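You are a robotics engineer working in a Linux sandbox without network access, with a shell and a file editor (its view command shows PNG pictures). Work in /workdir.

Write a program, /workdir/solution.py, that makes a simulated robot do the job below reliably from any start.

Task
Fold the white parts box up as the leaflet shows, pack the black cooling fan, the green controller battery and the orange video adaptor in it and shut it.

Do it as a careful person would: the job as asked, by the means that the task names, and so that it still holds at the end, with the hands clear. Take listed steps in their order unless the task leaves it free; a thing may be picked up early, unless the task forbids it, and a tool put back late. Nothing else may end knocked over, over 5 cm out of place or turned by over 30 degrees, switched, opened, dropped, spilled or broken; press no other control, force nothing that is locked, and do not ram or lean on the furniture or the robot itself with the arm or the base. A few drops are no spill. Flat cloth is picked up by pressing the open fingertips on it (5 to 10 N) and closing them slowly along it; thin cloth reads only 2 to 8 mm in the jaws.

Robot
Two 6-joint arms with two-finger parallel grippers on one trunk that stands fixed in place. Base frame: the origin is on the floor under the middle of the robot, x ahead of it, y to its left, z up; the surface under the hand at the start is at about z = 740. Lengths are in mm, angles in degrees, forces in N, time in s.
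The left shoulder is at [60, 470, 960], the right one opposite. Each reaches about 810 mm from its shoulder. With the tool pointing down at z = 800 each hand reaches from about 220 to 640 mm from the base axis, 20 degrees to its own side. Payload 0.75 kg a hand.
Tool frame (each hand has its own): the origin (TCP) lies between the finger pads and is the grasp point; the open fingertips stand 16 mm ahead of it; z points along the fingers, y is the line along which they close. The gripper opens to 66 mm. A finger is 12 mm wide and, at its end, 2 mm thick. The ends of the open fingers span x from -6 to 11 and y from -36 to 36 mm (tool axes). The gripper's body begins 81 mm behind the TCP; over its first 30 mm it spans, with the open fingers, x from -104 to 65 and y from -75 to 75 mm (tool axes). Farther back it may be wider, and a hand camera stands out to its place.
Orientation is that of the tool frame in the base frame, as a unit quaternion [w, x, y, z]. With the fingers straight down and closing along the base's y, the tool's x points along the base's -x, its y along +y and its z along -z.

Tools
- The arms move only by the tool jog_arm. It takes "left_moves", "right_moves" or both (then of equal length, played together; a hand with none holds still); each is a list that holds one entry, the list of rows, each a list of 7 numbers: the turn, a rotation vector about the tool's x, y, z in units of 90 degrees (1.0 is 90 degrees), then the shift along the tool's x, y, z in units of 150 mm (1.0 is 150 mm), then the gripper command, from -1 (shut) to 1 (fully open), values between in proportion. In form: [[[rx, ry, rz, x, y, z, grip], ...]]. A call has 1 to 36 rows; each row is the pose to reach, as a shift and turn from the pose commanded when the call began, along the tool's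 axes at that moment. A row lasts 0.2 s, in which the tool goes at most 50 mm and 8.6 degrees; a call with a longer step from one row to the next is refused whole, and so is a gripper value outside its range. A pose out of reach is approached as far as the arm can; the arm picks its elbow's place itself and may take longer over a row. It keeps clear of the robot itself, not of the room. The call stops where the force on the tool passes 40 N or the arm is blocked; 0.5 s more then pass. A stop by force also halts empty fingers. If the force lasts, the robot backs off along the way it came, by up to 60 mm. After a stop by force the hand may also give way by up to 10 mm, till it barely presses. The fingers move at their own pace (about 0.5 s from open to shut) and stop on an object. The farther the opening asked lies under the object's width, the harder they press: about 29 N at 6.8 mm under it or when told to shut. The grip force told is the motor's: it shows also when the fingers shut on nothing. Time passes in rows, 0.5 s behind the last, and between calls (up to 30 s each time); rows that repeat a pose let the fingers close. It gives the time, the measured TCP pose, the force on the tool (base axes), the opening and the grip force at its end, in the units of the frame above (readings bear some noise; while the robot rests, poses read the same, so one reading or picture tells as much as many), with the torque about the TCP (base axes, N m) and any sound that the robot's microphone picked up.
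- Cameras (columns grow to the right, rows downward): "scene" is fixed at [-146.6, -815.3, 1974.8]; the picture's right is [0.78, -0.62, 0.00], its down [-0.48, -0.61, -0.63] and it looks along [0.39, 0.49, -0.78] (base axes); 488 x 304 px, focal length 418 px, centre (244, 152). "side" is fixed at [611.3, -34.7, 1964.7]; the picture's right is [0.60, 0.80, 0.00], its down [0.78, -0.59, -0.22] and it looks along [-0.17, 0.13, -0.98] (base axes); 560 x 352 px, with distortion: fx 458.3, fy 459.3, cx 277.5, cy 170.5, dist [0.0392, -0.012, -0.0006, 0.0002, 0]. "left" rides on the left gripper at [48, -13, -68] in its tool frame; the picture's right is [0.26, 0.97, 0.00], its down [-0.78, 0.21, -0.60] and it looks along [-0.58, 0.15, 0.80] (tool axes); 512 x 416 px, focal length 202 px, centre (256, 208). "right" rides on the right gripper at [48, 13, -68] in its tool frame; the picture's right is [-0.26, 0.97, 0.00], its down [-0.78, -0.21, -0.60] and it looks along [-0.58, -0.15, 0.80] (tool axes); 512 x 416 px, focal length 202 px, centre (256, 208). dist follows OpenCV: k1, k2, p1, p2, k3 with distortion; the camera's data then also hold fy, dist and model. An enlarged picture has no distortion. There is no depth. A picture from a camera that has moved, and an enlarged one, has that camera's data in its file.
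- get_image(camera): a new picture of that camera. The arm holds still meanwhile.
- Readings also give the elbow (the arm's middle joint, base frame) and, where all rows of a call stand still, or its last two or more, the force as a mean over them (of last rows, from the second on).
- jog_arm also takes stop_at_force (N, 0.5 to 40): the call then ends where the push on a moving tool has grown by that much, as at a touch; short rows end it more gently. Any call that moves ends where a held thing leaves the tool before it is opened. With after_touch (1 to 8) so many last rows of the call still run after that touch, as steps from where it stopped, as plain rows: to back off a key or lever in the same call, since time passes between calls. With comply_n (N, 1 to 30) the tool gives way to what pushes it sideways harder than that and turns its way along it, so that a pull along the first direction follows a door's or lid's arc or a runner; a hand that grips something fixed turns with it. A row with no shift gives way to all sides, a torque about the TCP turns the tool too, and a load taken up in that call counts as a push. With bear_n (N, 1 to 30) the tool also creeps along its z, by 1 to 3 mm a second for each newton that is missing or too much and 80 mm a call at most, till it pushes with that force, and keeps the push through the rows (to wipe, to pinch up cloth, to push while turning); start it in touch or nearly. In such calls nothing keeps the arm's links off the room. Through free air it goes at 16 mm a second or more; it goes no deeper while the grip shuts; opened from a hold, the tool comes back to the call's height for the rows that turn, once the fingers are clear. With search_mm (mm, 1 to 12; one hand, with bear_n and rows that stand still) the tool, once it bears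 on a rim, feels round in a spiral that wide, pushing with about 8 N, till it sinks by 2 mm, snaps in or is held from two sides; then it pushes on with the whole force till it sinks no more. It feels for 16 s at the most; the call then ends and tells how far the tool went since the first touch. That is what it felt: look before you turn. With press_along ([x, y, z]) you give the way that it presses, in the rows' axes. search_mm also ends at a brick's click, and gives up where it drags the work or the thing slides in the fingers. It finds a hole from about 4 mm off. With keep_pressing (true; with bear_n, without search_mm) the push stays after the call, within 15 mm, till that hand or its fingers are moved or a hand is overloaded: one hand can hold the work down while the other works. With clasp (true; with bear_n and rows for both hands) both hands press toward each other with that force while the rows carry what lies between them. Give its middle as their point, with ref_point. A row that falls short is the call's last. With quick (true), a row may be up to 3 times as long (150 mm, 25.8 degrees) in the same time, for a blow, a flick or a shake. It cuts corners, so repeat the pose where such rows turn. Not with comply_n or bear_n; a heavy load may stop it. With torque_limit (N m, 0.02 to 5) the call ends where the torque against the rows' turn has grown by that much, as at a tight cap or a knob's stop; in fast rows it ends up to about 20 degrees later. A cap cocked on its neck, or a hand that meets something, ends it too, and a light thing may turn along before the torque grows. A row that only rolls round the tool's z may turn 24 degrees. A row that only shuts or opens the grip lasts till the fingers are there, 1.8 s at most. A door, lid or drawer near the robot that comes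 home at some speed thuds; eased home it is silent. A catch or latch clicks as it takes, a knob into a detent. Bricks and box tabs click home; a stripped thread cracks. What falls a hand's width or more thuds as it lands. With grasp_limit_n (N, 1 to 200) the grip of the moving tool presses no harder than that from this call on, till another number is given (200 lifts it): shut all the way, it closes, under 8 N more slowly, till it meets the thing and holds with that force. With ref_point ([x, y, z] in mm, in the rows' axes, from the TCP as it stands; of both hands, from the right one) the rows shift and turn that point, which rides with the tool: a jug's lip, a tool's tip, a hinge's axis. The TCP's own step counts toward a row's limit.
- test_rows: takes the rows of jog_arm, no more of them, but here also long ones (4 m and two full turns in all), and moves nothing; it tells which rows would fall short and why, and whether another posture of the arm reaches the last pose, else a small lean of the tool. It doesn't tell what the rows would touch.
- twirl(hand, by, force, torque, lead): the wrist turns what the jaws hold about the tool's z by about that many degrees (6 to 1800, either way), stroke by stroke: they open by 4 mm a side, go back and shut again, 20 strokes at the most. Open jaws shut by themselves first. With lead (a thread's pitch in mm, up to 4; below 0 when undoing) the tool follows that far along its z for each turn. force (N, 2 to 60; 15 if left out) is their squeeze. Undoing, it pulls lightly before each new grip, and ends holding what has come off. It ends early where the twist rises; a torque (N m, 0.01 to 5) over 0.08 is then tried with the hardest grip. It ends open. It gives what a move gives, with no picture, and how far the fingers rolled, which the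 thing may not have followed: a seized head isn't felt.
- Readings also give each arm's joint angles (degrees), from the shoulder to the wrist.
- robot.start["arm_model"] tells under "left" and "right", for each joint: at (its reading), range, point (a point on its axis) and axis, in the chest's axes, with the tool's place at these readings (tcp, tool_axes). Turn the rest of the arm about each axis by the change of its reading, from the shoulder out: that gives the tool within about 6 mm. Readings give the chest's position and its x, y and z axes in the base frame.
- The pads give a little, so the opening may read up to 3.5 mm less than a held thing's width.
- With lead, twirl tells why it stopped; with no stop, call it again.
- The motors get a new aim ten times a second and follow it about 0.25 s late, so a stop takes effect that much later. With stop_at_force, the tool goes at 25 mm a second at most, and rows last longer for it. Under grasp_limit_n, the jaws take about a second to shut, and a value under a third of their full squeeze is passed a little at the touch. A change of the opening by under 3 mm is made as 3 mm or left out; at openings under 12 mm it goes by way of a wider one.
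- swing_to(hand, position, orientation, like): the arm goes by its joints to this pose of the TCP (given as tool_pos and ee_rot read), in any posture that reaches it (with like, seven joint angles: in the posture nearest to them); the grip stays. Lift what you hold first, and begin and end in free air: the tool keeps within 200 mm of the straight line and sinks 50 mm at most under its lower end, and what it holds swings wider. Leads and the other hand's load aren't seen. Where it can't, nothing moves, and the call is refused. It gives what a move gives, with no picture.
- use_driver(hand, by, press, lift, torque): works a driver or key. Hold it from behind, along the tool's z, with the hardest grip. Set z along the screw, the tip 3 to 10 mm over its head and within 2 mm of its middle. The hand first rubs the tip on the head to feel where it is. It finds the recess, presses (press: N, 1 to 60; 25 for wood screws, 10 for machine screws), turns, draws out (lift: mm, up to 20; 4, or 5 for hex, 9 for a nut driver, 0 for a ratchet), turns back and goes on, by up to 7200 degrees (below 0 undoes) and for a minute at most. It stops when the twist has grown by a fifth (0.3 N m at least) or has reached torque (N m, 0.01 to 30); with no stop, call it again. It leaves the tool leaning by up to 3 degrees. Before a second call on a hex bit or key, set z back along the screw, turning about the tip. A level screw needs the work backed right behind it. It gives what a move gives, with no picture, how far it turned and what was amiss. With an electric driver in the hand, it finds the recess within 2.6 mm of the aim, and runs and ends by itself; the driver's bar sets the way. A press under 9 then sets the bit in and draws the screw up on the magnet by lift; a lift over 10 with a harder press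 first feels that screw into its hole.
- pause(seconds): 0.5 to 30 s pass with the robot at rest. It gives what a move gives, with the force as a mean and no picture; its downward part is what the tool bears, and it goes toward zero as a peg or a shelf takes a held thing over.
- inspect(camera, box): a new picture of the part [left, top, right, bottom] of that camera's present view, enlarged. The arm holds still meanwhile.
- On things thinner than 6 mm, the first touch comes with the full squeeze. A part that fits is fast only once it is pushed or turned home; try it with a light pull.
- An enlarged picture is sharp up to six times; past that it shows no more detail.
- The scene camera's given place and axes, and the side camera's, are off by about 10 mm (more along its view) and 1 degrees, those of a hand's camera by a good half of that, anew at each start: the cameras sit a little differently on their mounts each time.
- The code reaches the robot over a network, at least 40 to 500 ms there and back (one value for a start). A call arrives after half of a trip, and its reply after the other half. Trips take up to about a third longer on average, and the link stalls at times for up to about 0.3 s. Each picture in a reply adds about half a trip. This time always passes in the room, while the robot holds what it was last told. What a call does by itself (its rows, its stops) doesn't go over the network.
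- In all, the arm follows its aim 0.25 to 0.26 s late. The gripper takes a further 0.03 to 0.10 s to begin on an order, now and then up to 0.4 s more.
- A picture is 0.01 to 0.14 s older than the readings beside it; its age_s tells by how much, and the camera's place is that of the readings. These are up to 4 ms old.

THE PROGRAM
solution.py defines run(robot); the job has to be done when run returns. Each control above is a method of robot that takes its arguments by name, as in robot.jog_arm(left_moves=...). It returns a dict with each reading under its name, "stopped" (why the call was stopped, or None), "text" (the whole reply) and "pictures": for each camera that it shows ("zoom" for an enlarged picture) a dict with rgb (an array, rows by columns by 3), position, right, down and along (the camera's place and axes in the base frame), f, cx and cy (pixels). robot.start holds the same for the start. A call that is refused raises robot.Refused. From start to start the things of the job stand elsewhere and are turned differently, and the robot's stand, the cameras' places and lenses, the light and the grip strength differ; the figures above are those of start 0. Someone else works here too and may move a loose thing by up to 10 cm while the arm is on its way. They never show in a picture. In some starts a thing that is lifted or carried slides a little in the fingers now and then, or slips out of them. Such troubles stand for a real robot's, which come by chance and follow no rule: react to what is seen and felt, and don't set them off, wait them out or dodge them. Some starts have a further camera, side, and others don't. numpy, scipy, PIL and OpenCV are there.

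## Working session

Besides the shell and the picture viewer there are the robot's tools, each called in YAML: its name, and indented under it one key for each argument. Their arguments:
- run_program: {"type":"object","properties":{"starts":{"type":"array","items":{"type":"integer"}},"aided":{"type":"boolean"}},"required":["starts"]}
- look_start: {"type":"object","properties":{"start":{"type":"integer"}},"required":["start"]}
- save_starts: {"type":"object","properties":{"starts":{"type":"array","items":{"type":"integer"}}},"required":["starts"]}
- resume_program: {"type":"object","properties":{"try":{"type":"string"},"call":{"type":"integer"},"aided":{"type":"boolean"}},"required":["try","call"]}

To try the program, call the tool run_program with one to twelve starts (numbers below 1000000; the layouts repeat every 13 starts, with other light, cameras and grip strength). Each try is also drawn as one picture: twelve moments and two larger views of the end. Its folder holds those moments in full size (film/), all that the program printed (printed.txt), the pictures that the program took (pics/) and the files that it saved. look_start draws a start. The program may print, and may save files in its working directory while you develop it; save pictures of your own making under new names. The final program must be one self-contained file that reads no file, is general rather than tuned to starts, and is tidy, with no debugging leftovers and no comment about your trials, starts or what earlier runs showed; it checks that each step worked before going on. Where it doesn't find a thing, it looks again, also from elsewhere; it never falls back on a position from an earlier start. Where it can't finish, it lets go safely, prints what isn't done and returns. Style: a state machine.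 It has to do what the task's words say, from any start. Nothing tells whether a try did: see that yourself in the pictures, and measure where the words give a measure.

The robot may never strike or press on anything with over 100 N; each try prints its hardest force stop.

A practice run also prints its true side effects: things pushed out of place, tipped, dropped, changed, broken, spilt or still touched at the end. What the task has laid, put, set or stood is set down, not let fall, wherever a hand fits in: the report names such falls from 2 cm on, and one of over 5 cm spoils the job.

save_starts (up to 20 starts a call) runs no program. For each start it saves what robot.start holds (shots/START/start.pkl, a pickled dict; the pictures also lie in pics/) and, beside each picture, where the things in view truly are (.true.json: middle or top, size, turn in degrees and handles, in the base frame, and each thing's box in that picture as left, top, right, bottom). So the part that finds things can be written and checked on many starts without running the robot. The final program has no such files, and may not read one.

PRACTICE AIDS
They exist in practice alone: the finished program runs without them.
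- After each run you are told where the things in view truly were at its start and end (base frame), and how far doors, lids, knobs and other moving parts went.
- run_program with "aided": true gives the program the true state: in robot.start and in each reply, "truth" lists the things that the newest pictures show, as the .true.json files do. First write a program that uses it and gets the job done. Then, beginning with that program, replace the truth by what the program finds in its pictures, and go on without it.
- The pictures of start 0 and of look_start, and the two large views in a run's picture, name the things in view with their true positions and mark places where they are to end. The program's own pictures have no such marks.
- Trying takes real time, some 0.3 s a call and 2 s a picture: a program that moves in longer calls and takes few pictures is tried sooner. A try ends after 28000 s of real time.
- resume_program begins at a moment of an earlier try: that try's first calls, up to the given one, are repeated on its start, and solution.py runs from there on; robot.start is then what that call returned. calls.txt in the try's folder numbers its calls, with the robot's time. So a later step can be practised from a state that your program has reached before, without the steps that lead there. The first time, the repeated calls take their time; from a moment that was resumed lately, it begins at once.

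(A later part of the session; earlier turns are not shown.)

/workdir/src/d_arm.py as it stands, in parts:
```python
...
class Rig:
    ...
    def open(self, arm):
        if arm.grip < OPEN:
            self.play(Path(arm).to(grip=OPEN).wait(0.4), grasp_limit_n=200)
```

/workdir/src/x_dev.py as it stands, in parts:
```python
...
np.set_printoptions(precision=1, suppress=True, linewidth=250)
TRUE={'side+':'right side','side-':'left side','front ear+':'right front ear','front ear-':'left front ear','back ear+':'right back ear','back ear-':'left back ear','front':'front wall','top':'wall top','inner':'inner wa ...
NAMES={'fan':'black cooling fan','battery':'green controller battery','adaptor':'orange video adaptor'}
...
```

```bash
cd /workdir; for s in 0 2 10; do echo "=== $s"; grep -E -- "--- inner|--- front|--- roll|folded|pinched|pressed|eased|heard|held|jammed|squared|cranked" runs/098_start$s/log.txt | awk '/--- inner/{f=1} /--- wing/{f=0} f' | sed -e 's/  */ /g; s/\[ /[/g; s/front ear/fe/g; s/back ear/be/g; s/, 74[012]\]/]/' | cut -c1-190 | head -40; done
```

```text
=== 0
420s #147 --- inner left -1 at 0: [452, 278] -31 
438s #154 cranked: [453, 280] -31 top=9 inner=41 | l e[-0.1 -0.2 -0.7] F[0 -2 21] w44.0 g8.7
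442s #155 released: [453, 280] -31 inner=17 | l e[-0.1 -0.8 0.1] F[1 -1 -6] w66.0 g0.1
453s #159 --- inner left -1 at 16: [453, 280] -31 
471s #165 cranked: [455, 284] -31 top=5 inner=57 | l e[-0.1 0. -0.6] F[-4 -1 21] w41.0 g6.9
474s #166 released: [455, 285] -31 inner=29 | l e[0.6 -0.2 0.1] F[1 0 -6] w66.0 g0.1
483s #170 --- inner left -1 at 29: [455, 285] -31 
502s #176 cranked: [456, 287] -31 inner=73 | l e[-0.1 0.3 -1.2] F[-1 -2 20] w35.9 g7.4
506s #177 released: [455, 289] -31 inner=40 | l e[-0.7 -0.6 0.5] F[0 0 -6] w65.6 g0.0
516s #181 --- inner left -1 at 38: [455, 289] -31 
526s #186 folded: [455, 290] -31 top=8 inner=101 | l e[-2.1 0.8 -0.1] F[0 -2 23] w5.8 g1.4
531s #188 released: [457, 297] -31 inner=55 | l e[-0.5 -0.8 0.4] F[1 -1 -7] w66.0 g0.0
545s #192 --- inner left -1 at 55: [457, 297] -31 
556s #197 folded: [458, 298] -31 fe-=78 top=5 inner=149 | l e[-3.1 0.1 -1.8] F[-1 -4 21] w18.9 g0.3
562s #199 released: [457, 300] -31 fe-=74 inner=84 | l e[-0.9 -0.3 -0.3] F[0 -1 -7] w66.0 g0.0
570s #203 --- front left -1 at 0: [457, 300] -31 
589s #210 cranked: [457, 301] -31 side-=78 fe-=79 front=53 inner=94 | l e[-0.5 1.4 -1.1] F[-5 -5 22] w57.0 g8.9
592s #211 released: [457, 303] -31 fe-=74 front=25 inner=85 | l e[-0.2 1.1 1.7] F[3 -1 -6] w64.9 g0.1
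607s #215 --- front left -1 at 11: [457, 303] -31 
628s #221 cranked: [460, 308] -31 side-=76 fe+=88 fe-=90 front=86 inner=83 | l e[0.1 1.5 -1.4] F[-6 -4 20] w48.6 g4.1
631s #222 released: [460, 309] -31 fe+=82 fe-=74 front=37 | l e[0.1 -0.4 0.3] F[1 -1 -6] w63.8 g0.0
649s #228 --- front left -1 at 33: [460, 309] -31 
659s #233 folded: [463, 314] -31 fe+=107 fe-=104 front=93 top=2 inner=79 | l e[-2.5 0.9 0. ] F[-10 -5 23] w44.0 g0.1
665s #235 released: [462, 315] -32 fe+=82 fe-=75 front=48 | l e[-0.1 -0.4 1.1] F[0 0 -5] w66.0 g0.0
725s #256 --- roll: [340, 74] -14 side-=83 fe-=81
737s #259 squared: [342, 74] -14 side+=87 fe+=84 | l e[1.5 1.3 1.2] F[3 -3 -7] w44.5 g0.0
743s #262 squared: [339, 74] -14 | l e[-0.7 -0.9 1.1] F[0 0 -6] w43.5 g0.0
750s #265 held: [339, 74] -14 | l e[1.2 0.7 -1.5] F[0 0 14] w0.0 g22.7
771s #277 pinched: [339, 75] -14 side+=90 fe+=90 fe-=90 front=91 top=19 inner=136 | r e[-1.2 8.8 5. ] F[10 15 3] w16.2 g20.6 || e[1.4 1.3 -1.4] F[0 1 13]
786s #282 --- roll: [339, 74] -14 side+=87 fe+=85 fe-=82 front=52 top=6 inner=84
809s #286 squared: [339, 75] -14 | l e[0. 1.5 -0.1] F[2 -3 -6] w43.9 g0.1
816s #289 squared: [338, 75] -14 | l e[-0.1 -0.1 1.4] F[1 -1 -6] w43.5 g0.1
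822s #292 held: [338, 75] -14 | l e[-0. 1.5 -1.4] F[-1 2 16] w0.0 g22.9
842s #304 pinched: [338, 76] -14 fe+=90 fe-=90 front=91 top=33 inner=128 | r e[-0.3 7. 4.6] F[11 14 2] w14.6 g18.3 || e[0.4 1.9 -1.5] F[-2 2 15]
853s #312 held: [337, 75] -14 side-=88 top=46 inner=124 | l e[1.6 -2.1 1.7] F[-1 2 15] w0.0 g23.1 || e[-1.2 4.9 4.2] F[0 -1 1]
854s #313 pressed 20: [337, 75] -14 top=49 | l e[1.8 -1.6 1.5] F[1 0 20] w0.0 g22.8 || e[-1.2 4.7 4.2] F[0 -1 1]
856s #314 eased: [338, 74] -15 top=53 inner=117 | r e[-2.1 1.6 1.8] F[-5 -6 3] w12.9 g2.9 || e[1.9 -1.3 0.9] F[1 1 17]
 !! #315 stopped in row 3 (right hand): the held thing left the tool; F[-0.8 -0.3 3.5] [0. -2.8 0.8]
862s #319 eased: [337, 75] -14 top=59 inner=120 | r e[-1.4 3.8 1.6] F[9 12 3] w9.2 g4.1 || e[1.8 -1. 0.5] F[2 -2 17]
864s #322 pressed 26: [337, 75] -14 top=67 inner=113 | l e[2. -0.3 -0.1] F[2 -1 23] w0.0 g22.7 || e[-1.6 3.9 1.2] F[7 8 -1]
=== 2
762s #300 --- inner left 1 at 0: [474, 270] -175 
781s #307 cranked: [474, 269] -175 top=5 inner=42 | l e[0.2 2.8 -1.8] F[0 3 20] w40.2 g9.3
785s #308 released: [474, 269] -175 inner=17 | l e[0.8 -1.4 -1.2] F[0 0 -6] w66.0 g0.0
795s #312 --- inner left 1 at 14: [474, 269] -175 
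814s #318 cranked: [474, 265] -175 inner=58 | l e[0.5 -0.4 -1.1] F[-2 4 20] w41.0 g7.5
817s #319 released: [474, 265] -175 inner=30 | l e[0.1 0.2 -0.3] F[0 1 -7] w66.0 g0.0
831s #323 --- inner left 1 at 31: [474, 265] -175 
850s #329 cranked: [476, 261] -175 inner=74 | l e[0.4 -0.6 -1. ] F[-3 4 19] w35.2 g5.1
853s #330 released: [476, 261] -175 inner=40 | l e[-0.3 -0.7 -1.2] F[0 0 -6] w65.8 g0.1
866s #334 --- inner left 1 at 39: [476, 261] -175 
877s #339 folded: [476, 258] -175 inner=104 | l e[-0.4 -0. -0.2] F[-5 5 21] w5.6 g0.0
882s #341 released: [477, 253] -175 inner=56 | l e[-0.6 1.1 0.2] F[0 0 -6] w66.0 g0.0
897s #345 --- inner left 1 at 54: [477, 253] -175 
909s #350 folded: [477, 251] -175 fe+=77 top=10 inner=139 | l e[-1.2 3.4 -1. ] F[-6 9 21] w21.6 g0.1
914s #352 released: [477, 249] -175 fe+=75 inner=80 | l e[-0.1 -1. -0.2] F[0 0 -6] w66.0 g0.0
930s #356 --- front left 1 at 0: [477, 249] -175 
949s #363 cranked: [477, 240] -175 side+=79 front=41 top=4 inner=96 | l e[-1.2 1.2 -3.1] F[-7 11 15] w49.6 g9.1
952s #364 released: [477, 240] -175 front=20 inner=81 | l e[-0.7 -0.8 -0.1] F[1 0 -6] w66.0 g0.1
969s #368 --- front left 1 at 16: [477, 240] -175 
989s #374 cranked: [477, 235] -175 side+=76 fe+=85 fe-=85 front=75 | l e[-0.2 0.1 -1.5] F[-5 9 15] w50.2 g5.6
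993s #375 released: [477, 235] -175 fe+=75 fe-=82 front=40 | l e[-0.2 -0.9 0.2] F[0 0 -6] w65.8 g0.1
1005s #379 --- front left 1 at 38: [477, 235] -175 
1016s #384 folded: [477, 233] -175 side-=74 fe+=130 fe-=128 front=98 inner=77 | l e[0.5 -0.8 -0.4] F[-4 8 18] w43.0 g0.0
1022s #386 released: [477, 232] -175 side+=74 fe+=76 fe-=82 front=54 inner=75 | l e[-0.5 -1.3 -0. ] F[0 0 -5] w66.0 g0.0
1137s #422 --- roll: [339, 46] -15 
1149s #425 squared: [341, 45] -14 | l e[-0.1 0.3 -0.5] F[1 -1 -6] w44.0 g0.0
1156s #428 squared: [344, 45] -14 | l e[-0.4 -0.7 0.1] F[0 0 -7] w44.0 g0.0
1162s #431 held: [344, 45] -14 | l e[0.9 -0.5 -0.8] F[-4 2 15] w0.0 g24.7
 !! #440 stopped in row 3 (right hand): the held thing left the tool; F[-1.8 1.3 4. ] [0.8 1.6 1.4]
 !! #445 stopped in row 2 (right hand): the held thing left the tool; F[-0.2 1.4 2.2] [4.4 5.7 1.1]
1190s #451 pinched: [345, 47] -14 side+=90 fe+=90 fe-=90 front=91 top=33 inner=131 | r e[-3.2 6.7 3.9] F[8 12 2] w13.2 g27.6 || e[3.3 0.4 -1. ] F[4 -2 12]
1198s #457 held: [344, 47] -13 side-=90 top=51 inner=124 | l e[1.3 -0.3 2. ] F[-2 3 16] w0.0 g24.1 || e[-2.7 5.8 3.5] F[3 2 3]
1200s #458 pressed 20: [344, 47] -13 top=54 | l e[1.2 0.2 1.6] F[-2 3 21] w0.0 g24.3 || e[-2.7 5.7 3.4] F[4 4 2]
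1201s #459 eased: [344, 47] -13 top=58 inner=114 | r e[-3.9 4.2 0.6] F[-7 -10 2] w13.2 g0.6 || e[1.2 0.5 1.4] F[-1 2 18]
1202s #460 eased: [344, 47] -13 top=65 | r e[-3.4 5.2 0.7] F[6 9 -1] w8.4 g13.0 || e[1.8 0.8 0.6] F[0 3 19]
1204s #462 pressed 26: [344, 47] -13 | l e[1.8 0.9 0.6] F[2 0 24] w0.0 g23.9 || e[-3.6 5. 0.6] F[3 3 0]
1205s #463 eased: [344, 47] -14 side+=88 top=69 inner=108 | r e[-4.4 2.8 -0.5] F[-8 -10 4] w12.6 g0.2 || e[1.8 1. 0.2] F[1 -1 23]
1206s #464 eased: [344, 47] -14 | r e[-3.4 5.4 0.2] F[9 13 1] w9.6 g12.3 || e[1.9 1.1 0.2] F[2 0 24]
 !! #465 stopped in row 5 (right hand): the held thing left the tool; F[1.6 -0.3 -0.9] [0.9 1.6 0.5]
1215s #472 held: [344, 46] -13 inner=111 | l e[0.3 0.8 0.3] F[-2 3 14] w0.0 g24.5 || e[-3.8 4.8 0.3] F[4 6 -2]
=== 10
550s #179 --- inner left -1 at 0: [342, 238] -9 
575s #187 cranked: [342, 241] -9 top=6 inner=40 | l e[-1. 0.5 -1.8] F[5 -10 19] w40.3 g9.5
578s #189 released: [342, 241] -9 | l e[2.7 16.3 -67.6] F[1 -1 0] w39.4 g8.0
589s #194 --- inner left -1 at 16: [342, 245] -10 inner=19
611s #200 cranked: [343, 251] -10 inner=58 | l e[-0.2 0.3 -1.2] F[3 -6 22] w39.6 g5.9
614s #202 released: [343, 253] -10 top=4 inner=50 | l e[2.6 15.2 -67. ] F[2 -1 -2] w38.9 g3.9
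628s #207 --- inner left -1 at 29: [342, 256] -10 inner=30
650s #213 cranked: [343, 261] -10 inner=73 | l e[-0.2 1. -1.1] F[4 -8 20] w35.8 g5.4
653s #215 released: [343, 264] -10 inner=63 | l e[3.5 17. -68.1] F[1 0 0] w36.0 g0.9
667s #220 --- inner left -1 at 38: [343, 267] -10 inner=40
680s #225 folded: [343, 269] -10 top=6 inner=100 | l e[-0.4 -0.1 -0.4] F[2 -6 18] w6.2 g0.0
686s #227 released: [340, 277] -10 inner=55 | l e[0. 1.2 -0.4] F[0 0 -7] w66.0 g0.0
698s #231 --- inner left -1 at 55: [340, 277] -10 
712s #236 folded: [341, 280] -10 inner=145 | l e[-1.7 -1. -1.9] F[5 -8 19] w20.4 g0.1
719s #238 released: [339, 283] -10 inner=83 | l e[0.4 1.9 -0.5] F[-1 1 -7] w65.5 g0.0
728s #242 --- front left -1 at 0: [339, 283] -10 
751s #249 cranked: [341, 300] -11 front=42 top=4 inner=96 | l e[-2.3 3.3 -3.9] F[2 -6 19] w49.2 g9.1
756s #250 released: [340, 301] -11 front=17 inner=84 | l e[-0.8 0.8 -0.8] F[-1 1 -6] w65.8 g0.0
773s #254 --- front left -1 at 14: [340, 301] -11 
796s #260 cranked: [340, 308] -11 fe+=86 fe-=84 front=74 | l e[-0.4 2.6 -1.8] F[4 -8 17] w53.5 g5.7
800s #262 released: [343, 325] -11 fe+=82 fe-=81 front=40 | l e[1.9 11.7 -63.6] F[-2 -1 0] w52.8 g0.0
812s #267 --- front left -1 at 38: [343, 325] -11 
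824s #272 folded: [344, 329] -11 side-=74 fe+=134 fe-=122 front=97 inner=76 | l e[-0.9 1.7 -1.1] F[1 -7 22] w43.2 g0.1
831s #274 released: [343, 331] -11 side+=76 fe+=82 fe-=81 front=54 | l e[-1.6 0.1 -2. ] F[-1 0 -7] w66.0 g0.2
898s #295 --- roll: [368, 38] -19 side-=84 fe-=83
912s #298 squared: [368, 39] -18 side+=86 fe+=85 | l e[1.1 1.6 -0.6] F[1 1 -6] w43.7 g0.1
920s #301 squared: [367, 39] -18 | l e[0.3 0.4 -1.8] F[1 0 -6] w43.9 g0.0
928s #305 held: [367, 38] -19 | l e[0.4 0.1 -1.3] F[-3 1 12] w0.0 g25.5
955s #317 pinched: [368, 39] -19 side+=90 fe+=90 fe-=90 front=91 top=34 inner=131 | r e[-2.3 6.3 2.6] F[10 14 2] w13.0 g32.9 || e[1.5 0.8 -1.2] F[-1 2 13]
972s #327 held: [368, 40] -19 side-=90 top=55 inner=122 | l e[-3.8 -2. -2.9] F[-3 2 12] w0.0 g25.4 || e[-3.7 5.2 2.1] F[2 2 -1]
975s #329 pressed 20: [368, 40] -19 top=58 inner=120 | l e[-4.1 -1.9 -3.6] F[1 -4 20] w0.0 g25.4 || e[-4. 4.9 2.1] F[-2 -3 -2]
978s #330 eased: [367, 41] -19 top=60 | r e[-4.5 2.4 0.2] F[-8 -9 4] w8.4 g17.4 || e[-4.1 -1.8 -3.7] F[1 -2 20]
979s #331 eased: [367, 41] -19 | r e[-3.9 5.2 -0.2] F[10 13 0] w8.4 g13.2 || e[-4.1 -1.7 -3.8] F[0 -2 21]
982s #333 pressed 26: [368, 41] -19 | l e[-4.2 -1.6 -3.8] F[0 -2 25] w0.0 g25.6 || e[-4.2 4.9 -1.9] F[7 8 0]
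983s #334 eased: [368, 41] -20 inner=114 | r e[-4.5 3.6 -0.4] F[-7 -7 2] w12.0 g0.9 || e[-4.3 -1.6 -3.8] F[0 -2 24]
985s #335 eased: [367, 41] -19 inner=119 | r e[-3.8 5.7 -1.4] F[11 15 -1] w9.1 g2.8 || e[-4.1 -1.5 -3.9] F[0 -2 26]
991s #339 held: [367, 40] -19 | l e[-0.3 -0.7 0.9] F[-1 1 16] w0.0 g26.0 || e[-4. 4.1 -1.7] F[7 9 -1]
992s #340 pressed 20: [367, 40] -19 top=65 inner=115 | l e[-0.2 -0.4 0.5] F[1 2 20] w0.0 g26.3 || e[-4.1 4.1 -1.7] F[7 6 0]
994s #341 eased: [367, 40] -19 top=69 inner=108 | r e[-3.3 2.1 -0.2] F[-9 -10 2] w12.2 g0.1 || e[0. -0.1 -0. ] F[0 0 22]
996s #342 eased: [367, 41] -19 inner=110 | r e[-2.4 4.6 0.4] F[10 13 1] w8.4 g16.9 || e[0.1 0.1 -0.1] F[1 -1 22]
```

```bash
cd /workdir; cat > tmp/ti.py <<'E'
import re,sys
for r in sys.argv[1:]:
    top=inner=0; out=[]; on=False; clicks=0
    for l in open(f'runs/{r}/log.txt'):
        if l.startswith('  ') and 'click' in l: out.append('CLICK'); continue
        if 'MISHAP' in l: out.append('MISHAP'); continue
        m=re.match(r'(\d+)s #(\d+) ([^:]*):',l)
        if not m: continue
        a=re.search(r' top=(-?\d+)',l); b=re.search(r' inner=(-?\d+)',l)
        if a: top=int(a[1])
        if b: inner=int(b[1])
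        tag=m[3]
        if tag.startswith('--- inner'): on=True; cur='i'
        if tag.startswith('--- front'): cur='f'
        if tag.startswith('--- wing'): break
        if not on: continue
        if tag.startswith('--- roll'): out.append(f'\n    ROLL#{m[2]} {top}/{inner}')
        elif cur=='i' and tag in('folded',): out.append(f'F{top}/{inner}')
        elif cur=='i' and tag in('released',): out.append(f'{top}/{inner}')
        elif tag in('pinched','jammed'): out.append(f"{tag[:3]} {top}/{inner} w{re.search(r' w([0-9.]+)',l)[1]}")
        elif tag.startswith('pressed'): out.append(f'p{top}/{inner}')
        elif tag=='eased': out.append(f'e{top}')
    print(r,' '.join(out))
E
python3 tmp/ti.py 098_start{0,2,3,4,5,6,7,8,9,10,11,12}
```

```text
098_start0 9/17 5/29 5/40 F8/101 8/55 F5/149 5/84 
    ROLL#256 2/79 pin 19/136 w16.2 
    ROLL#282 6/84 pin 33/128 w14.6 p49/124 e53 e59 p67/113 e69 e69 p63/117 e70 e72 p72/109 CLICK e79 e79
098_start2 5/17 5/30 5/40 F5/104 5/56 F10/139 10/80 
    ROLL#422 4/75 pin 33/131 w13.2 p54/124 e58 e65 p65/114 e69 e69 p69/111 e69 e74 p74/106 CLICK e81 e81
098_start3 4/18 4/30 4/40 F8/100 8/55 F10/143 10/82 
    ROLL#320 4/76 pin 42/126 w12.3 p61/120 e68 e68 p70/111 e76 e76 p62/117 e67 e72 p72/108 e72 e74 p62/118 e68 e68 p68/111 e71 e71 p62/117 e67 e67 p67/113 e69 e69 
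    ROLL#429 39/78 pin 59/120 w8.6 p61/120 e63 e63 p65/116 e65 e65 p61/118 e63 e71 p71/109 e71 e71 p64/116 e64 e64 p64/116 e64 e66 p62/118 e62 e62 p62/118 e66 e66 MISHAP MISHAP MISHAP MISHAP
098_start4 MISHAP 9/17 6/29 4/39 F7/99 7/54 F10/144 10/83 
    ROLL#292 2/73 pin 48/124 w11.1 p59/119 e61 e61 p61/119 e61 e61 p61/119 e61 e61 p61/118 e61 e61 p61/118 e61 e61 p61/118 e61 e61 p61/119 e61 e61 p61/117 e61 e61 MISHAP MISHAP MISHAP
098_start5 5/17 5/30 5/40 F10/100 10/55 F10/142 10/82 
    ROLL#300 2/76 pin 47/124 w11.6 p56/121 e60 e60 p60/118 e60 e62 p60/119 e62 e62 p62/118 e62 e62 p62/117 e62 e62 p62/118 e62 e64 p61/119 e61 e61 p61/117 e63 e63 MISHAP 
    ROLL#414 36/71 pin 56/122 w9.2 p60/120 e60 e60 p60/119 e60 e60 p60/119 e60 e60 p60/118 e60 e60 p60/118 e60 e60 p60/118 e60 e60 
    ROLL#526 34/81 pin 57/121 w8.9 p60/121 e60 e60 p60/119 e60 e60 p60/118 e60 e60 p60/118 e60 e60 p60/118 e60 e60 p60/118 e60 e60
098_start6 6/18 6/30 3/40 F8/99 8/55 F10/143 10/83 
    ROLL#308 4/75 pin 43/126 w11.5 p58/121 e62 e62 p62/117 e62 e64 p60/120 e62 e62 p62/117 e62 e62 p62/117 e62 e62 p62/118 e62 e64 p61/119 e61 e61 p61/116 e64 e64 
    ROLL#424 36/73 pin 56/122 w9.1 p60/120 e60 e60 p60/119 e60 e60 p60/118 e60 e60 p60/118 e62 e62 p62/118 e62 e62 p62/118 e62 e62 p62/118 e62 e62 p62/118 e62 e62 
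    ROLL#564 35/77 pin 57/121 w9.4 p61/118 e61 e61 p61/118 e61 e61 p61/118 e61 e61 p61/118 e61 e61 p61/118 e61 e61 p61/118 e61 e61 p61/118 e61 e61 p61/118 e61 e61
098_start7 8/17 8/29 5/39 F8/100 8/55 F10/142 10/82 
    ROLL#290 4/74 pin 42/127 w12.0 p57/121 e61 e61 p61/119 e61 e61 p61/119 e61 e61 p61/119 e61 e61 p61/119 e61 e61 p61/119 e61 e61 p61/119 e61 e61 p61/119 e61 e61 
    ROLL#416 35/78 p37/86 p37/86 p37/86 p37/86 p38/85 p38/85 p38/85 p38/85 
    ROLL#457 35/82 p35/87 p35/87 p35/87 p35/87 p37/86 p37/86 p35/87 p35/87
098_start8 6/17 6/29 4/40 F14/91 14/48 F9/98 9/56 F7/144 7/83 
    ROLL#302 5/75 MISHAP 
    ROLL#340 5/84 pin 47/124 w11.3 p58/121 e61 e61 p61/118 e61 e61 p61/118 e61 e61 p61/118 e61 e61 p61/118 e61 e61 p61/118 e61 e61 p61/118 e61 e61 p61/118 e61 e61 
    ROLL#463 35/73 pin 56/121 w9.6 p59/119 e62 e64 p64/116 e64 e64 p61/119 e61 e61 p61/117 e64 e64 p61/119 e63 e63 MISHAP MISHAP MISHAP
098_start9 4/9 4/21 4/32 F11/96 6/52 F15/139 7/80 
    ROLL#296 7/73 pin 40/127 w12.9 p57/122 e68 e68 p68/111 e68 e71 p61/118 e63 e65 p65/115 e69 e69 p62/117 e66 e66 p66/114 e69 e69 p62/118 e66 e66 p66/114 e68 e70 
    ROLL#415 39/79 pin 58/121 w8.5 p60/119 e63 e63 p63/117 e63 e63 p61/119 e63 e63 p63/116 e63 e63 p63/117 e63 e63 p63/116 e65 e65 p61/118 e63 e63 p63/118 e63 e63 MISHAP MISHAP MISHAP MISHAP
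098_start10 6/40 4/50 4/63 F6/100 6/55 F6/145 6/83 
    ROLL#295 4/76 pin 34/131 w13.0 p58/120 e60 e60 p60/120 e60 e60 p65/115 e69 e69 p69/110 CLICK e81 e81
098_start11 5/17 5/30 5/40 F8/98 8/54 F8/144 8/83 
    ROLL#307 5/79 pin 39/128 w12.7 p53/122 e57 e59 p59/120 e59 e61 p61/119 e59 e59 p59/119 e59 e59 p59/119 e59 e59 p59/119 e61 e61 p61/118 e59 e59 p59/120 e61 e61 
    ROLL#418 34/73 pin 51/124 w10.4 p60/119 e62 e62 p62/119 e62 e62 p62/119 e62 e62 p62/116 e64 e64 p61/118 e63 e63 p63/118 e63 e63 p61/119 e61 e61 p61/119 e63 e63 
    ROLL#534 36/72 pin 55/121 w9.9 p61/118 e64 e61 p61/118 e65 e65 p61/119 e61 e63 p63/116 e65 e65 p62/117 e64 e64 p64/115 e67 e67 p62/118 e65 e65 p65/115 e65 e65
098_start12 4/18 6/30 3/39 F7/100 7/56 F4/144 4/81 
    ROLL#349 2/78 pin 38/127 w13.3 p60/120 e60 e62 p62/118 e62 e62 p62/118 e62 e62 p62/118 e62 e62 p62/118 e62 e62 p62/118 e62 e62 p62/119 e62 e62 p62/118 e62 e62 
    ROLL#465 36/74 pin 58/121 w8.5 p60/119 e60 e60 p60/118 e60 e60 p60/118 e63 e63 p63/116 e65 e65 p61/119 e64 e64 p64/115 e66 e66 p61/119 e64 e64 p64/115 e66 e66 
    ROLL#578 38/71 pin 56/121 w9.5 p59/119 e61 e61 p61/119 e61 e61 p61/119 e61 e61 p61/119 e61 e61 p61/119 e61 e61 p61/119 e61 e61 p61/119 e61 e61 p61/119 e61 e61
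```

```bash
cd /workdir; python3 tmp/ti.py 097_start{1,2,3,4,6,7,9,10} 096_start* 2>/dev/null | cut -c1-250; ls runs | grep -E "^09[0-6]" | tr '\n' ' '; diff old/src_097/g_fold.py src/g_fold.py
```

```text
097_start1 5/18 5/30 5/40 F8/100 8/55 F73/72 41/56 
    ROLL#281 33/44 MISHAP 
    ROLL#294 33/44 pin 70/106 w11.5 p70/106 p70/106 p70/106 p70/106 p70/106 p70/106 p70/108 p70/108 p70/108 p67/108 p67/108 p70/106 
    ROLL#399 42/66 pin 69/111 w8.6 p75/106 p79/102 CLICK p79/102
097_start2 6/18 6/29 6/38 F8/100 8/55 F40/82 22/55 
    ROLL#434 22/44 pin 56/121 w8.8 p61/119 p61/119 p61/119 p61/119 p61/119 MISHAP MISHAP MISHAP MISHAP MISHAP MISHAP
097_start3 5/17 5/30 5/39 F7/100 7/55 F128/-11 72/19 
    ROLL#343 60/11 pin 90/71 w17.8 
    ROLL#383 70/26 pin 90/71 w18.0 
    ROLL#414 70/28 pin 89/72 w17.8
097_start4 MISHAP MISHAP 5/9 5/19 5/29 F16/88 5/48 F19/94 9/53 F123/31 69/53 F108/76 108/76 111/72
097_start6 MISHAP
097_start7 5/17 5/29 2/40 F8/100 8/55 F50/104 25/60 
    ROLL#314 26/54 pin 59/120 w8.4 p61/120 p61/118 p67/113 p67/113 p67/113 p67/113 p61/119 p61/119 p61/119 p61/119 p61/119 p61/119 MISHAP MISHAP MISHAP MISHAP MISHAP MISHAP
097_start9 MISHAP MISHAP MISHAP MISHAP MISHAP MISHAP
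097_start10 
090_start9 091_start9 092_start9 093_start9 094_start0 094_start10 094_start11 094_start2 094_start3 094_start4 094_start6 094_start7 095_start9 096_start9 22c22
<         self.room = 3.5 if name == 'inner' and self.angle < 50 else 27.0 if self.angle < 50 else 45.0
---
>         self.room = 3.5 if name == 'inner' and self.angle < 50 else 27.0 if self.angle < 50 else LENGTHS[name]
189c189
<     the flap while the hand leans over, to that tilt at most."""
---
>     the flap while the hand leans over, to that tilt at most. It leans early, so that it pushes far from the crease."""
193c193
<         tilt = np.interp(angle, (max(crease.angle, goal - 55), goal), (0, most))
---
>         tilt = np.interp(angle - min(goal, most + 78), (-55, 0), (0, most))
214c214
<     rig.doubts = {name: (max(0, crease.angle - 20), highest), **({'inner': rig.box.folded('inner') + vec(-8, 10)} if name == 'front' else {})}
---
>     rig.doubts = {name: (max(0, crease.angle - 20), highest + 20 * (name == 'inner')), **({'inner': rig.box.folded('inner') + vec(-8, 10)} if name == 'front' else {})}
```

```bash
cd /workdir; for s in 2 3; do grep -A12 -E -- "--- inner" runs/097_start$s/log.txt | tail -24 | grep -v -E "see|STATE" | sed -e 's/  */ /g; s/\[ /[/g; s/front ear/fe/g; s/back ear/be/g; s/, 74[012]\]/]/' | cut -c1-170; echo; done; grep -A12 -E -- "--- inner" runs/098_start4/log.txt | tail -13 | grep -v -E "see|STATE" | sed -e 's/  */ /g' | cut -c1-170
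```

```text
849s #335 --- inner left 1 at 35: [389, 275] -150 
853s #337 nudged: [390, 274] -150 | l e[-1.8 1. -1. ] F[-6 3 2] w37.2 g0.3
853s A inside 5.7 z 4.6 tilt 0.5
860s planned 105 inside 3.5 w 7.5
860s #340 folded: [390, 274] -150 top=8 inner=100 | l e[-0.5 1.2 -0.3] F[-6 5 21] w5.4 g0.1
860s A inside 3.5 z 2.7 tilt 24.3
865s #342 released: [389, 274] -150 inner=55 | l e[-1. -0.5 0.7] F[0 0 -6] w66.0 g0.0
877s #346 --- inner left 1 at 52: [389, 274] -150 
880s #348 nudged: [389, 274] -150 | l e[-1.6 2. -0.6] F[-6 3 3] w66.0 g0.1
880s A inside 43.7 z 5.0 tilt 0.4
 !! #351 stopped in row 19 (left hand): the force on the tool passed its limit at 40 N F[4.3 -2.3 2.6] [0.2 0.2 -0.2]
889s planned 146 inside 41.3 w 23.9
889s #354 folded: [389, 274] -150 top=40 inner=82 | l e[0. 0. 0.] F[4 -2 0] w32.4 g2.8
889s A inside 37.3 z 2.9 tilt 21.9
895s #356 released: [393, 268] -150 top=22 inner=55 | l e[0.3 0. -0.8] F[0 1 -6] w65.6 g0.2
906s #360 --- front left 1 at 2: [393, 268] -150 

750s #268 --- inner left -1 at 39: [453, 266] -29 
753s #270 nudged: [455, 269] -29 | l e[-1.7 0.3 -0.5] F[4 -5 -4] w35.9 g0.2
753s A inside 3.1 z 5.3 tilt -0.1
761s planned 105 inside 3.5 w 7.5
761s #273 folded: [455, 269] -29 top=7 inner=100 | l e[-1.6 2. -0.1] F[-2 -2 23] w5.9 g0.0
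761s A inside 3.2 z 1.6 tilt 24.3
766s #275 released: [455, 273] -29 inner=55 | l e[-0.4 0. 0.8] F[0 -1 -7] w65.8 g0.2
776s #279 --- inner left -1 at 54: [455, 273] -29 
780s #281 nudged: [456, 275] -29 | l e[-0.8 -1.6 0.1] F[8 -8 -5] w65.8 g0.1
780s A inside 41.5 z 5.8 tilt 0.0
789s planned 146 inside 42.3 w 24.5
789s #284 folded: [457, 275] -29 side+=83 side-=84 fe+=97 fe-=96 front=33 top=128 inner=-11 | l e[-0.5 -0.4 5.5] F[-10 3 30] w32.1 g24.8
789s A inside 43.2 z 6.1 tilt 42.8
794s #286 released: [458, 280] -29 side-=82 fe+=79 fe-=77 front=10 top=72 inner=19 | l e[0.7 0.6 0.7] F[-1 0 -6] w66.0 g0.0
803s #290 --- front left -1 at 2: [458, 280] -29 
810s level -2.2 -1.5 gap 0.1

626s #234 --- inner left 1 at 52: [351, 246, 742] 178 
629s #236 nudged: [351, 244, 742] 178 | l e[-0.7 1.3 -0.3] F[-5 2 3] w65.9 g0.4
629s A inside 43.5 z 5.6 tilt -0.2
638s planned 149 inside 41.3 w 22.4
638s #239 folded: [351, 245, 742] 178 front ear-=79 top=10 inner=144 | l e[-0.4 1.8 -1.7] F[ 0 6 18] w18.9 g0.1
638s A inside 41.3 z 2.6 tilt 42.5
643s #241 released: [351, 244, 742] 178 front ear-=73 inner=83 | l e[1.3 0.4 0.4] F[ 1 0 -5] w65.6 g0.2
655s #245 --- front left 1 at 0: [351, 244, 742] 178 
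662s level -1.5 -1.7 gap 0.0
```

```bash
cd /workdir; for s in 4 6 7 3; do echo "== $s"; awk '/--- roll/{n++} n==1' runs/098_start$s/log.txt | grep -E "pinched|held:|pressed 26|MISHAP|force on" | sed -e 's/  */ /g; s/\[ /[/g; s/front ear/fe/g; s/back ear/be/g; s/, 74[012]\]/]/; s/w0.0 g[0-9.]*//' | cut -c1-150 | tail -n +2| head -12; done
```

```text
== 4
850s #313 pinched: [341, 15] -16 side+=88 fe+=90 fe-=90 front=91 top=48 inner=124 | r e[-2. 4.3 2. ] F[-1 -2 0] w11.1 g16.2 || e[2. 2.3 -2.1] F[-1 2 1
864s #323 held: [341, 15] -16 side-=88 top=56 inner=121 | l e[-3.2 -0.2 -1.3] F[0 -1 12]  || e[-2.2 3.9 1.7] F[5 5 0]
874s #333 pressed 26: [341, 16] -15 | l e[-3.3 0.2 -2.3] F[2 -1 23]  || e[-3.8 4.1 -1.1] F[2 2 -5]
887s #343 held: [352, 13, 746] -19 t3 inner=119 | l e[1.2 0.7 -1.4] F[2 -4 14]  || e[1. 0.4 -2.5] F[9 9 0]
893s #349 pressed 26: [350, 16] -18 | l e[2.4 1.7 -2.4] F[3 -5 24]  || e[-3.3 5.4 -3.9] F[10 14 -6]
904s #359 held: [343, 14, 744] -14 t2 inner=118 | l e[-0.5 0.7 -1.7] F[3 -2 12]  || e[-6.2 4.5 0.7] F[2 3 -1]
911s #365 pressed 26: [342, 16] -14 | l e[-0. 1.4 -2.5] F[6 -2 24]  || e[-5.8 6.6 -1.8] F[7 11 -3]
923s #376 held: [348, 15, 744] -16 t2 inner=119 | l e[2.1 1. -1.7] F[1 1 12]  || e[-2.4 4.5 2. ] F[3 3 0]
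930s #383 pressed 26: [348, 15] -16 | l e[2.3 1.1 -2.5] F[3 0 27]  || e[-3.3 5. -1.6] F[10 14 -2]
 !! #387 stopped in row 8 (left hand): the force on the tool passed its limit at 40 N F[-4.5 1.6 2.9] [0.4 2.6 -0.4]
1102s MISHAP the box does not show as it should
1252s MISHAP the box does not show as it should
== 6
988s #334 pinched: [396, -8] -14 fe+=90 fe-=90 front=91 top=43 inner=126 | r e[-4. 7.3 2.5] F[8 8 4] w11.5 g25.7 || e[3. 2.8 -1.3] F[0 0 13]
1004s #344 held: [396, -6] -13 side-=88 top=56 inner=121 | l e[-1.1 0.1 -0.8] F[0 -2 14]  || e[-3.7 7.1 2.2] F[5 5 1]
1010s #349 pressed 26: [395, -6] -13 | l e[-0.8 0.9 -1.2] F[5 -6 24]  || e[-4.5 7.6 0.1] F[10 11 -2]
1029s #363 held: [405, -9, 750] -16 t5 top=60 inner=120 | l e[0.1 -0.2 0.5] F[-4 1 16]  || e[-2.1 3.7 0.4] F[-3 -4 0]
1036s #368 pressed 26: [404, -7, 746] -16 t3 | l e[1.7 0.6 -0.4] F[2 -7 24]  || e[-4.7 6.6 -3.6] F[10 11 -5]
1050s #378 held: [398, -8, 744] -12 t2 | l e[1.6 1.3 -0.8] F[4 -1 13]  || e[-6.7 7.2 0.9] F[1 2 -1]
1056s #383 pressed 26: [396, -7] -12 | l e[2. 1.8 -1.5] F[0 3 26]  || e[-7.2 8.4 -2.3] F[10 11 -4]
1070s #393 held: [400, -6, 744] -14 t1 top=61 inner=119 | l e[1.2 1.6 -0.9] F[1 -1 12]  || e[-6.6 8. 1.9] F[4 5 0]
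1078s #399 pressed 26: [399, -5] -14 | l e[1.7 2.4 -1.2] F[3 -3 25]  || e[-6.6 9. -0.6] F[9 10 -2]
 !! #403 stopped in row 8 (left hand): the force on the tool passed its limit at 40 N F[-6. 2. 3.] [-0.8 2.7 -0.5]
== 7
891s #317 pinched: [382, -8] -15 side+=89 fe+=90 fe-=90 front=91 top=42 inner=127 | r e[-3.3 5.8 1.8] F[8 9 2] w12.0 g19.7 || e[2.5 2.5 -1.8] F[1 1 14
900s #322 held: [382, -7] -15 side-=89 top=51 inner=124 | l e[-1.9 -1.3 -1.5] F[4 -5 12]  || e[-3.5 5.4 1.8] F[4 4 0]
912s #332 pressed 26: [381, -6] -15 | l e[-2.2 -0.1 -2.8] F[3 -5 26]  || e[-6.7 6.1 -3.1] F[0 1 -4]
933s #349 held: [391, -8, 748] -18 t4 | l e[0.3 0.8 -1.6] F[0 -1 16]  || e[-1.3 3.3 1.1] F[0 -2 0]
940s #355 pressed 26: [389, -4] -17 | l e[2.7 2.1 -2.9] F[2 -6 27]  || e[-4.5 7.2 -4.4] F[9 12 -5]
954s #366 held: [383, -6, 744] -13 t2 | l e[0.6 1.6 -2.4] F[4 0 15]  || e[-6.5 7. 1.3] F[2 2 0]
960s #371 pressed 26: [382, -5] -13 | l e[1. 2.1 -3. ] F[4 1 24]  || e[-6.1 7.7 -1.5] F[8 10 -2]
975s #382 held: [388, -6, 745] -15 t2 | l e[1.9 1.6 -2. ] F[1 2 14]  || e[-4. 7.1 3.3] F[1 3 1]
980s #387 pressed 26: [386, -5] -15 | l e[2.1 1.9 -2.9] F[1 2 25]  || e[-5.3 7.4 -2.3] F[10 13 -4]
 !! #391 stopped in row 8 (left hand): the force on the tool passed its limit at 40 N F[-6.1 3.4 2.7] [-0.3 1.4 -1.6]
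== 3
924s #347 pinched: [395, -10] -15 side+=88 fe+=90 fe-=90 front=91 top=42 inner=126 | r e[-3.4 6.3 2.1] F[8 7 3] w12.3 g24.6 || e[1.1 0.6 -2.1] F[-1 0 
937s #357 held: [395, -9] -15 side-=88 top=57 inner=120 | l e[-0.8 1.1 -0.4] F[4 -6 13]  || e[-3.8 5.6 1.8] F[7 7 3]
944s #362 pressed 26: [395, -8] -14 top=70 | l e[-1.3 2.5 -2. ] F[0 1 24]  || e[-6.5 6.9 -1.3] F[9 9 -4]
956s #373 held: [403, -9, 745] -16 t2 top=62 inner=117 | l e[-0.1 0.4 -1.5] F[-2 1 12]  || e[-3.1 5.4 0.2] F[4 3 -2]
962s #379 pressed 26: [401, -7] -16 | l e[0.3 2. -3.3] F[2 -2 25]  || e[-5.8 8.5 -2.6] F[10 10 -4]
973s #389 held: [398, -10, 745] -12 t2 top=62 inner=118 | l e[1. -0.1 -1.7] F[5 -5 12]  || e[-4.5 7. 2.5] F[2 0 0]
979s #395 pressed 26: [396, -9] -12 | l e[0.6 -0. -2.9] F[6 -2 24]  || e[-6.4 8. -2. ] F[8 10 0]
992s #406 held: [402, -8, 745] -15 t2 top=62 inner=117 | l e[1.2 1.7 -1.7] F[2 0 12]  || e[-5.8 7.9 2. ] F[3 2 0]
998s #411 pressed 26: [400, -7] -15 | l e[1.3 2.3 -2.8] F[4 -4 24]  || e[-6.4 9.1 -1.9] F[8 9 -2]
```

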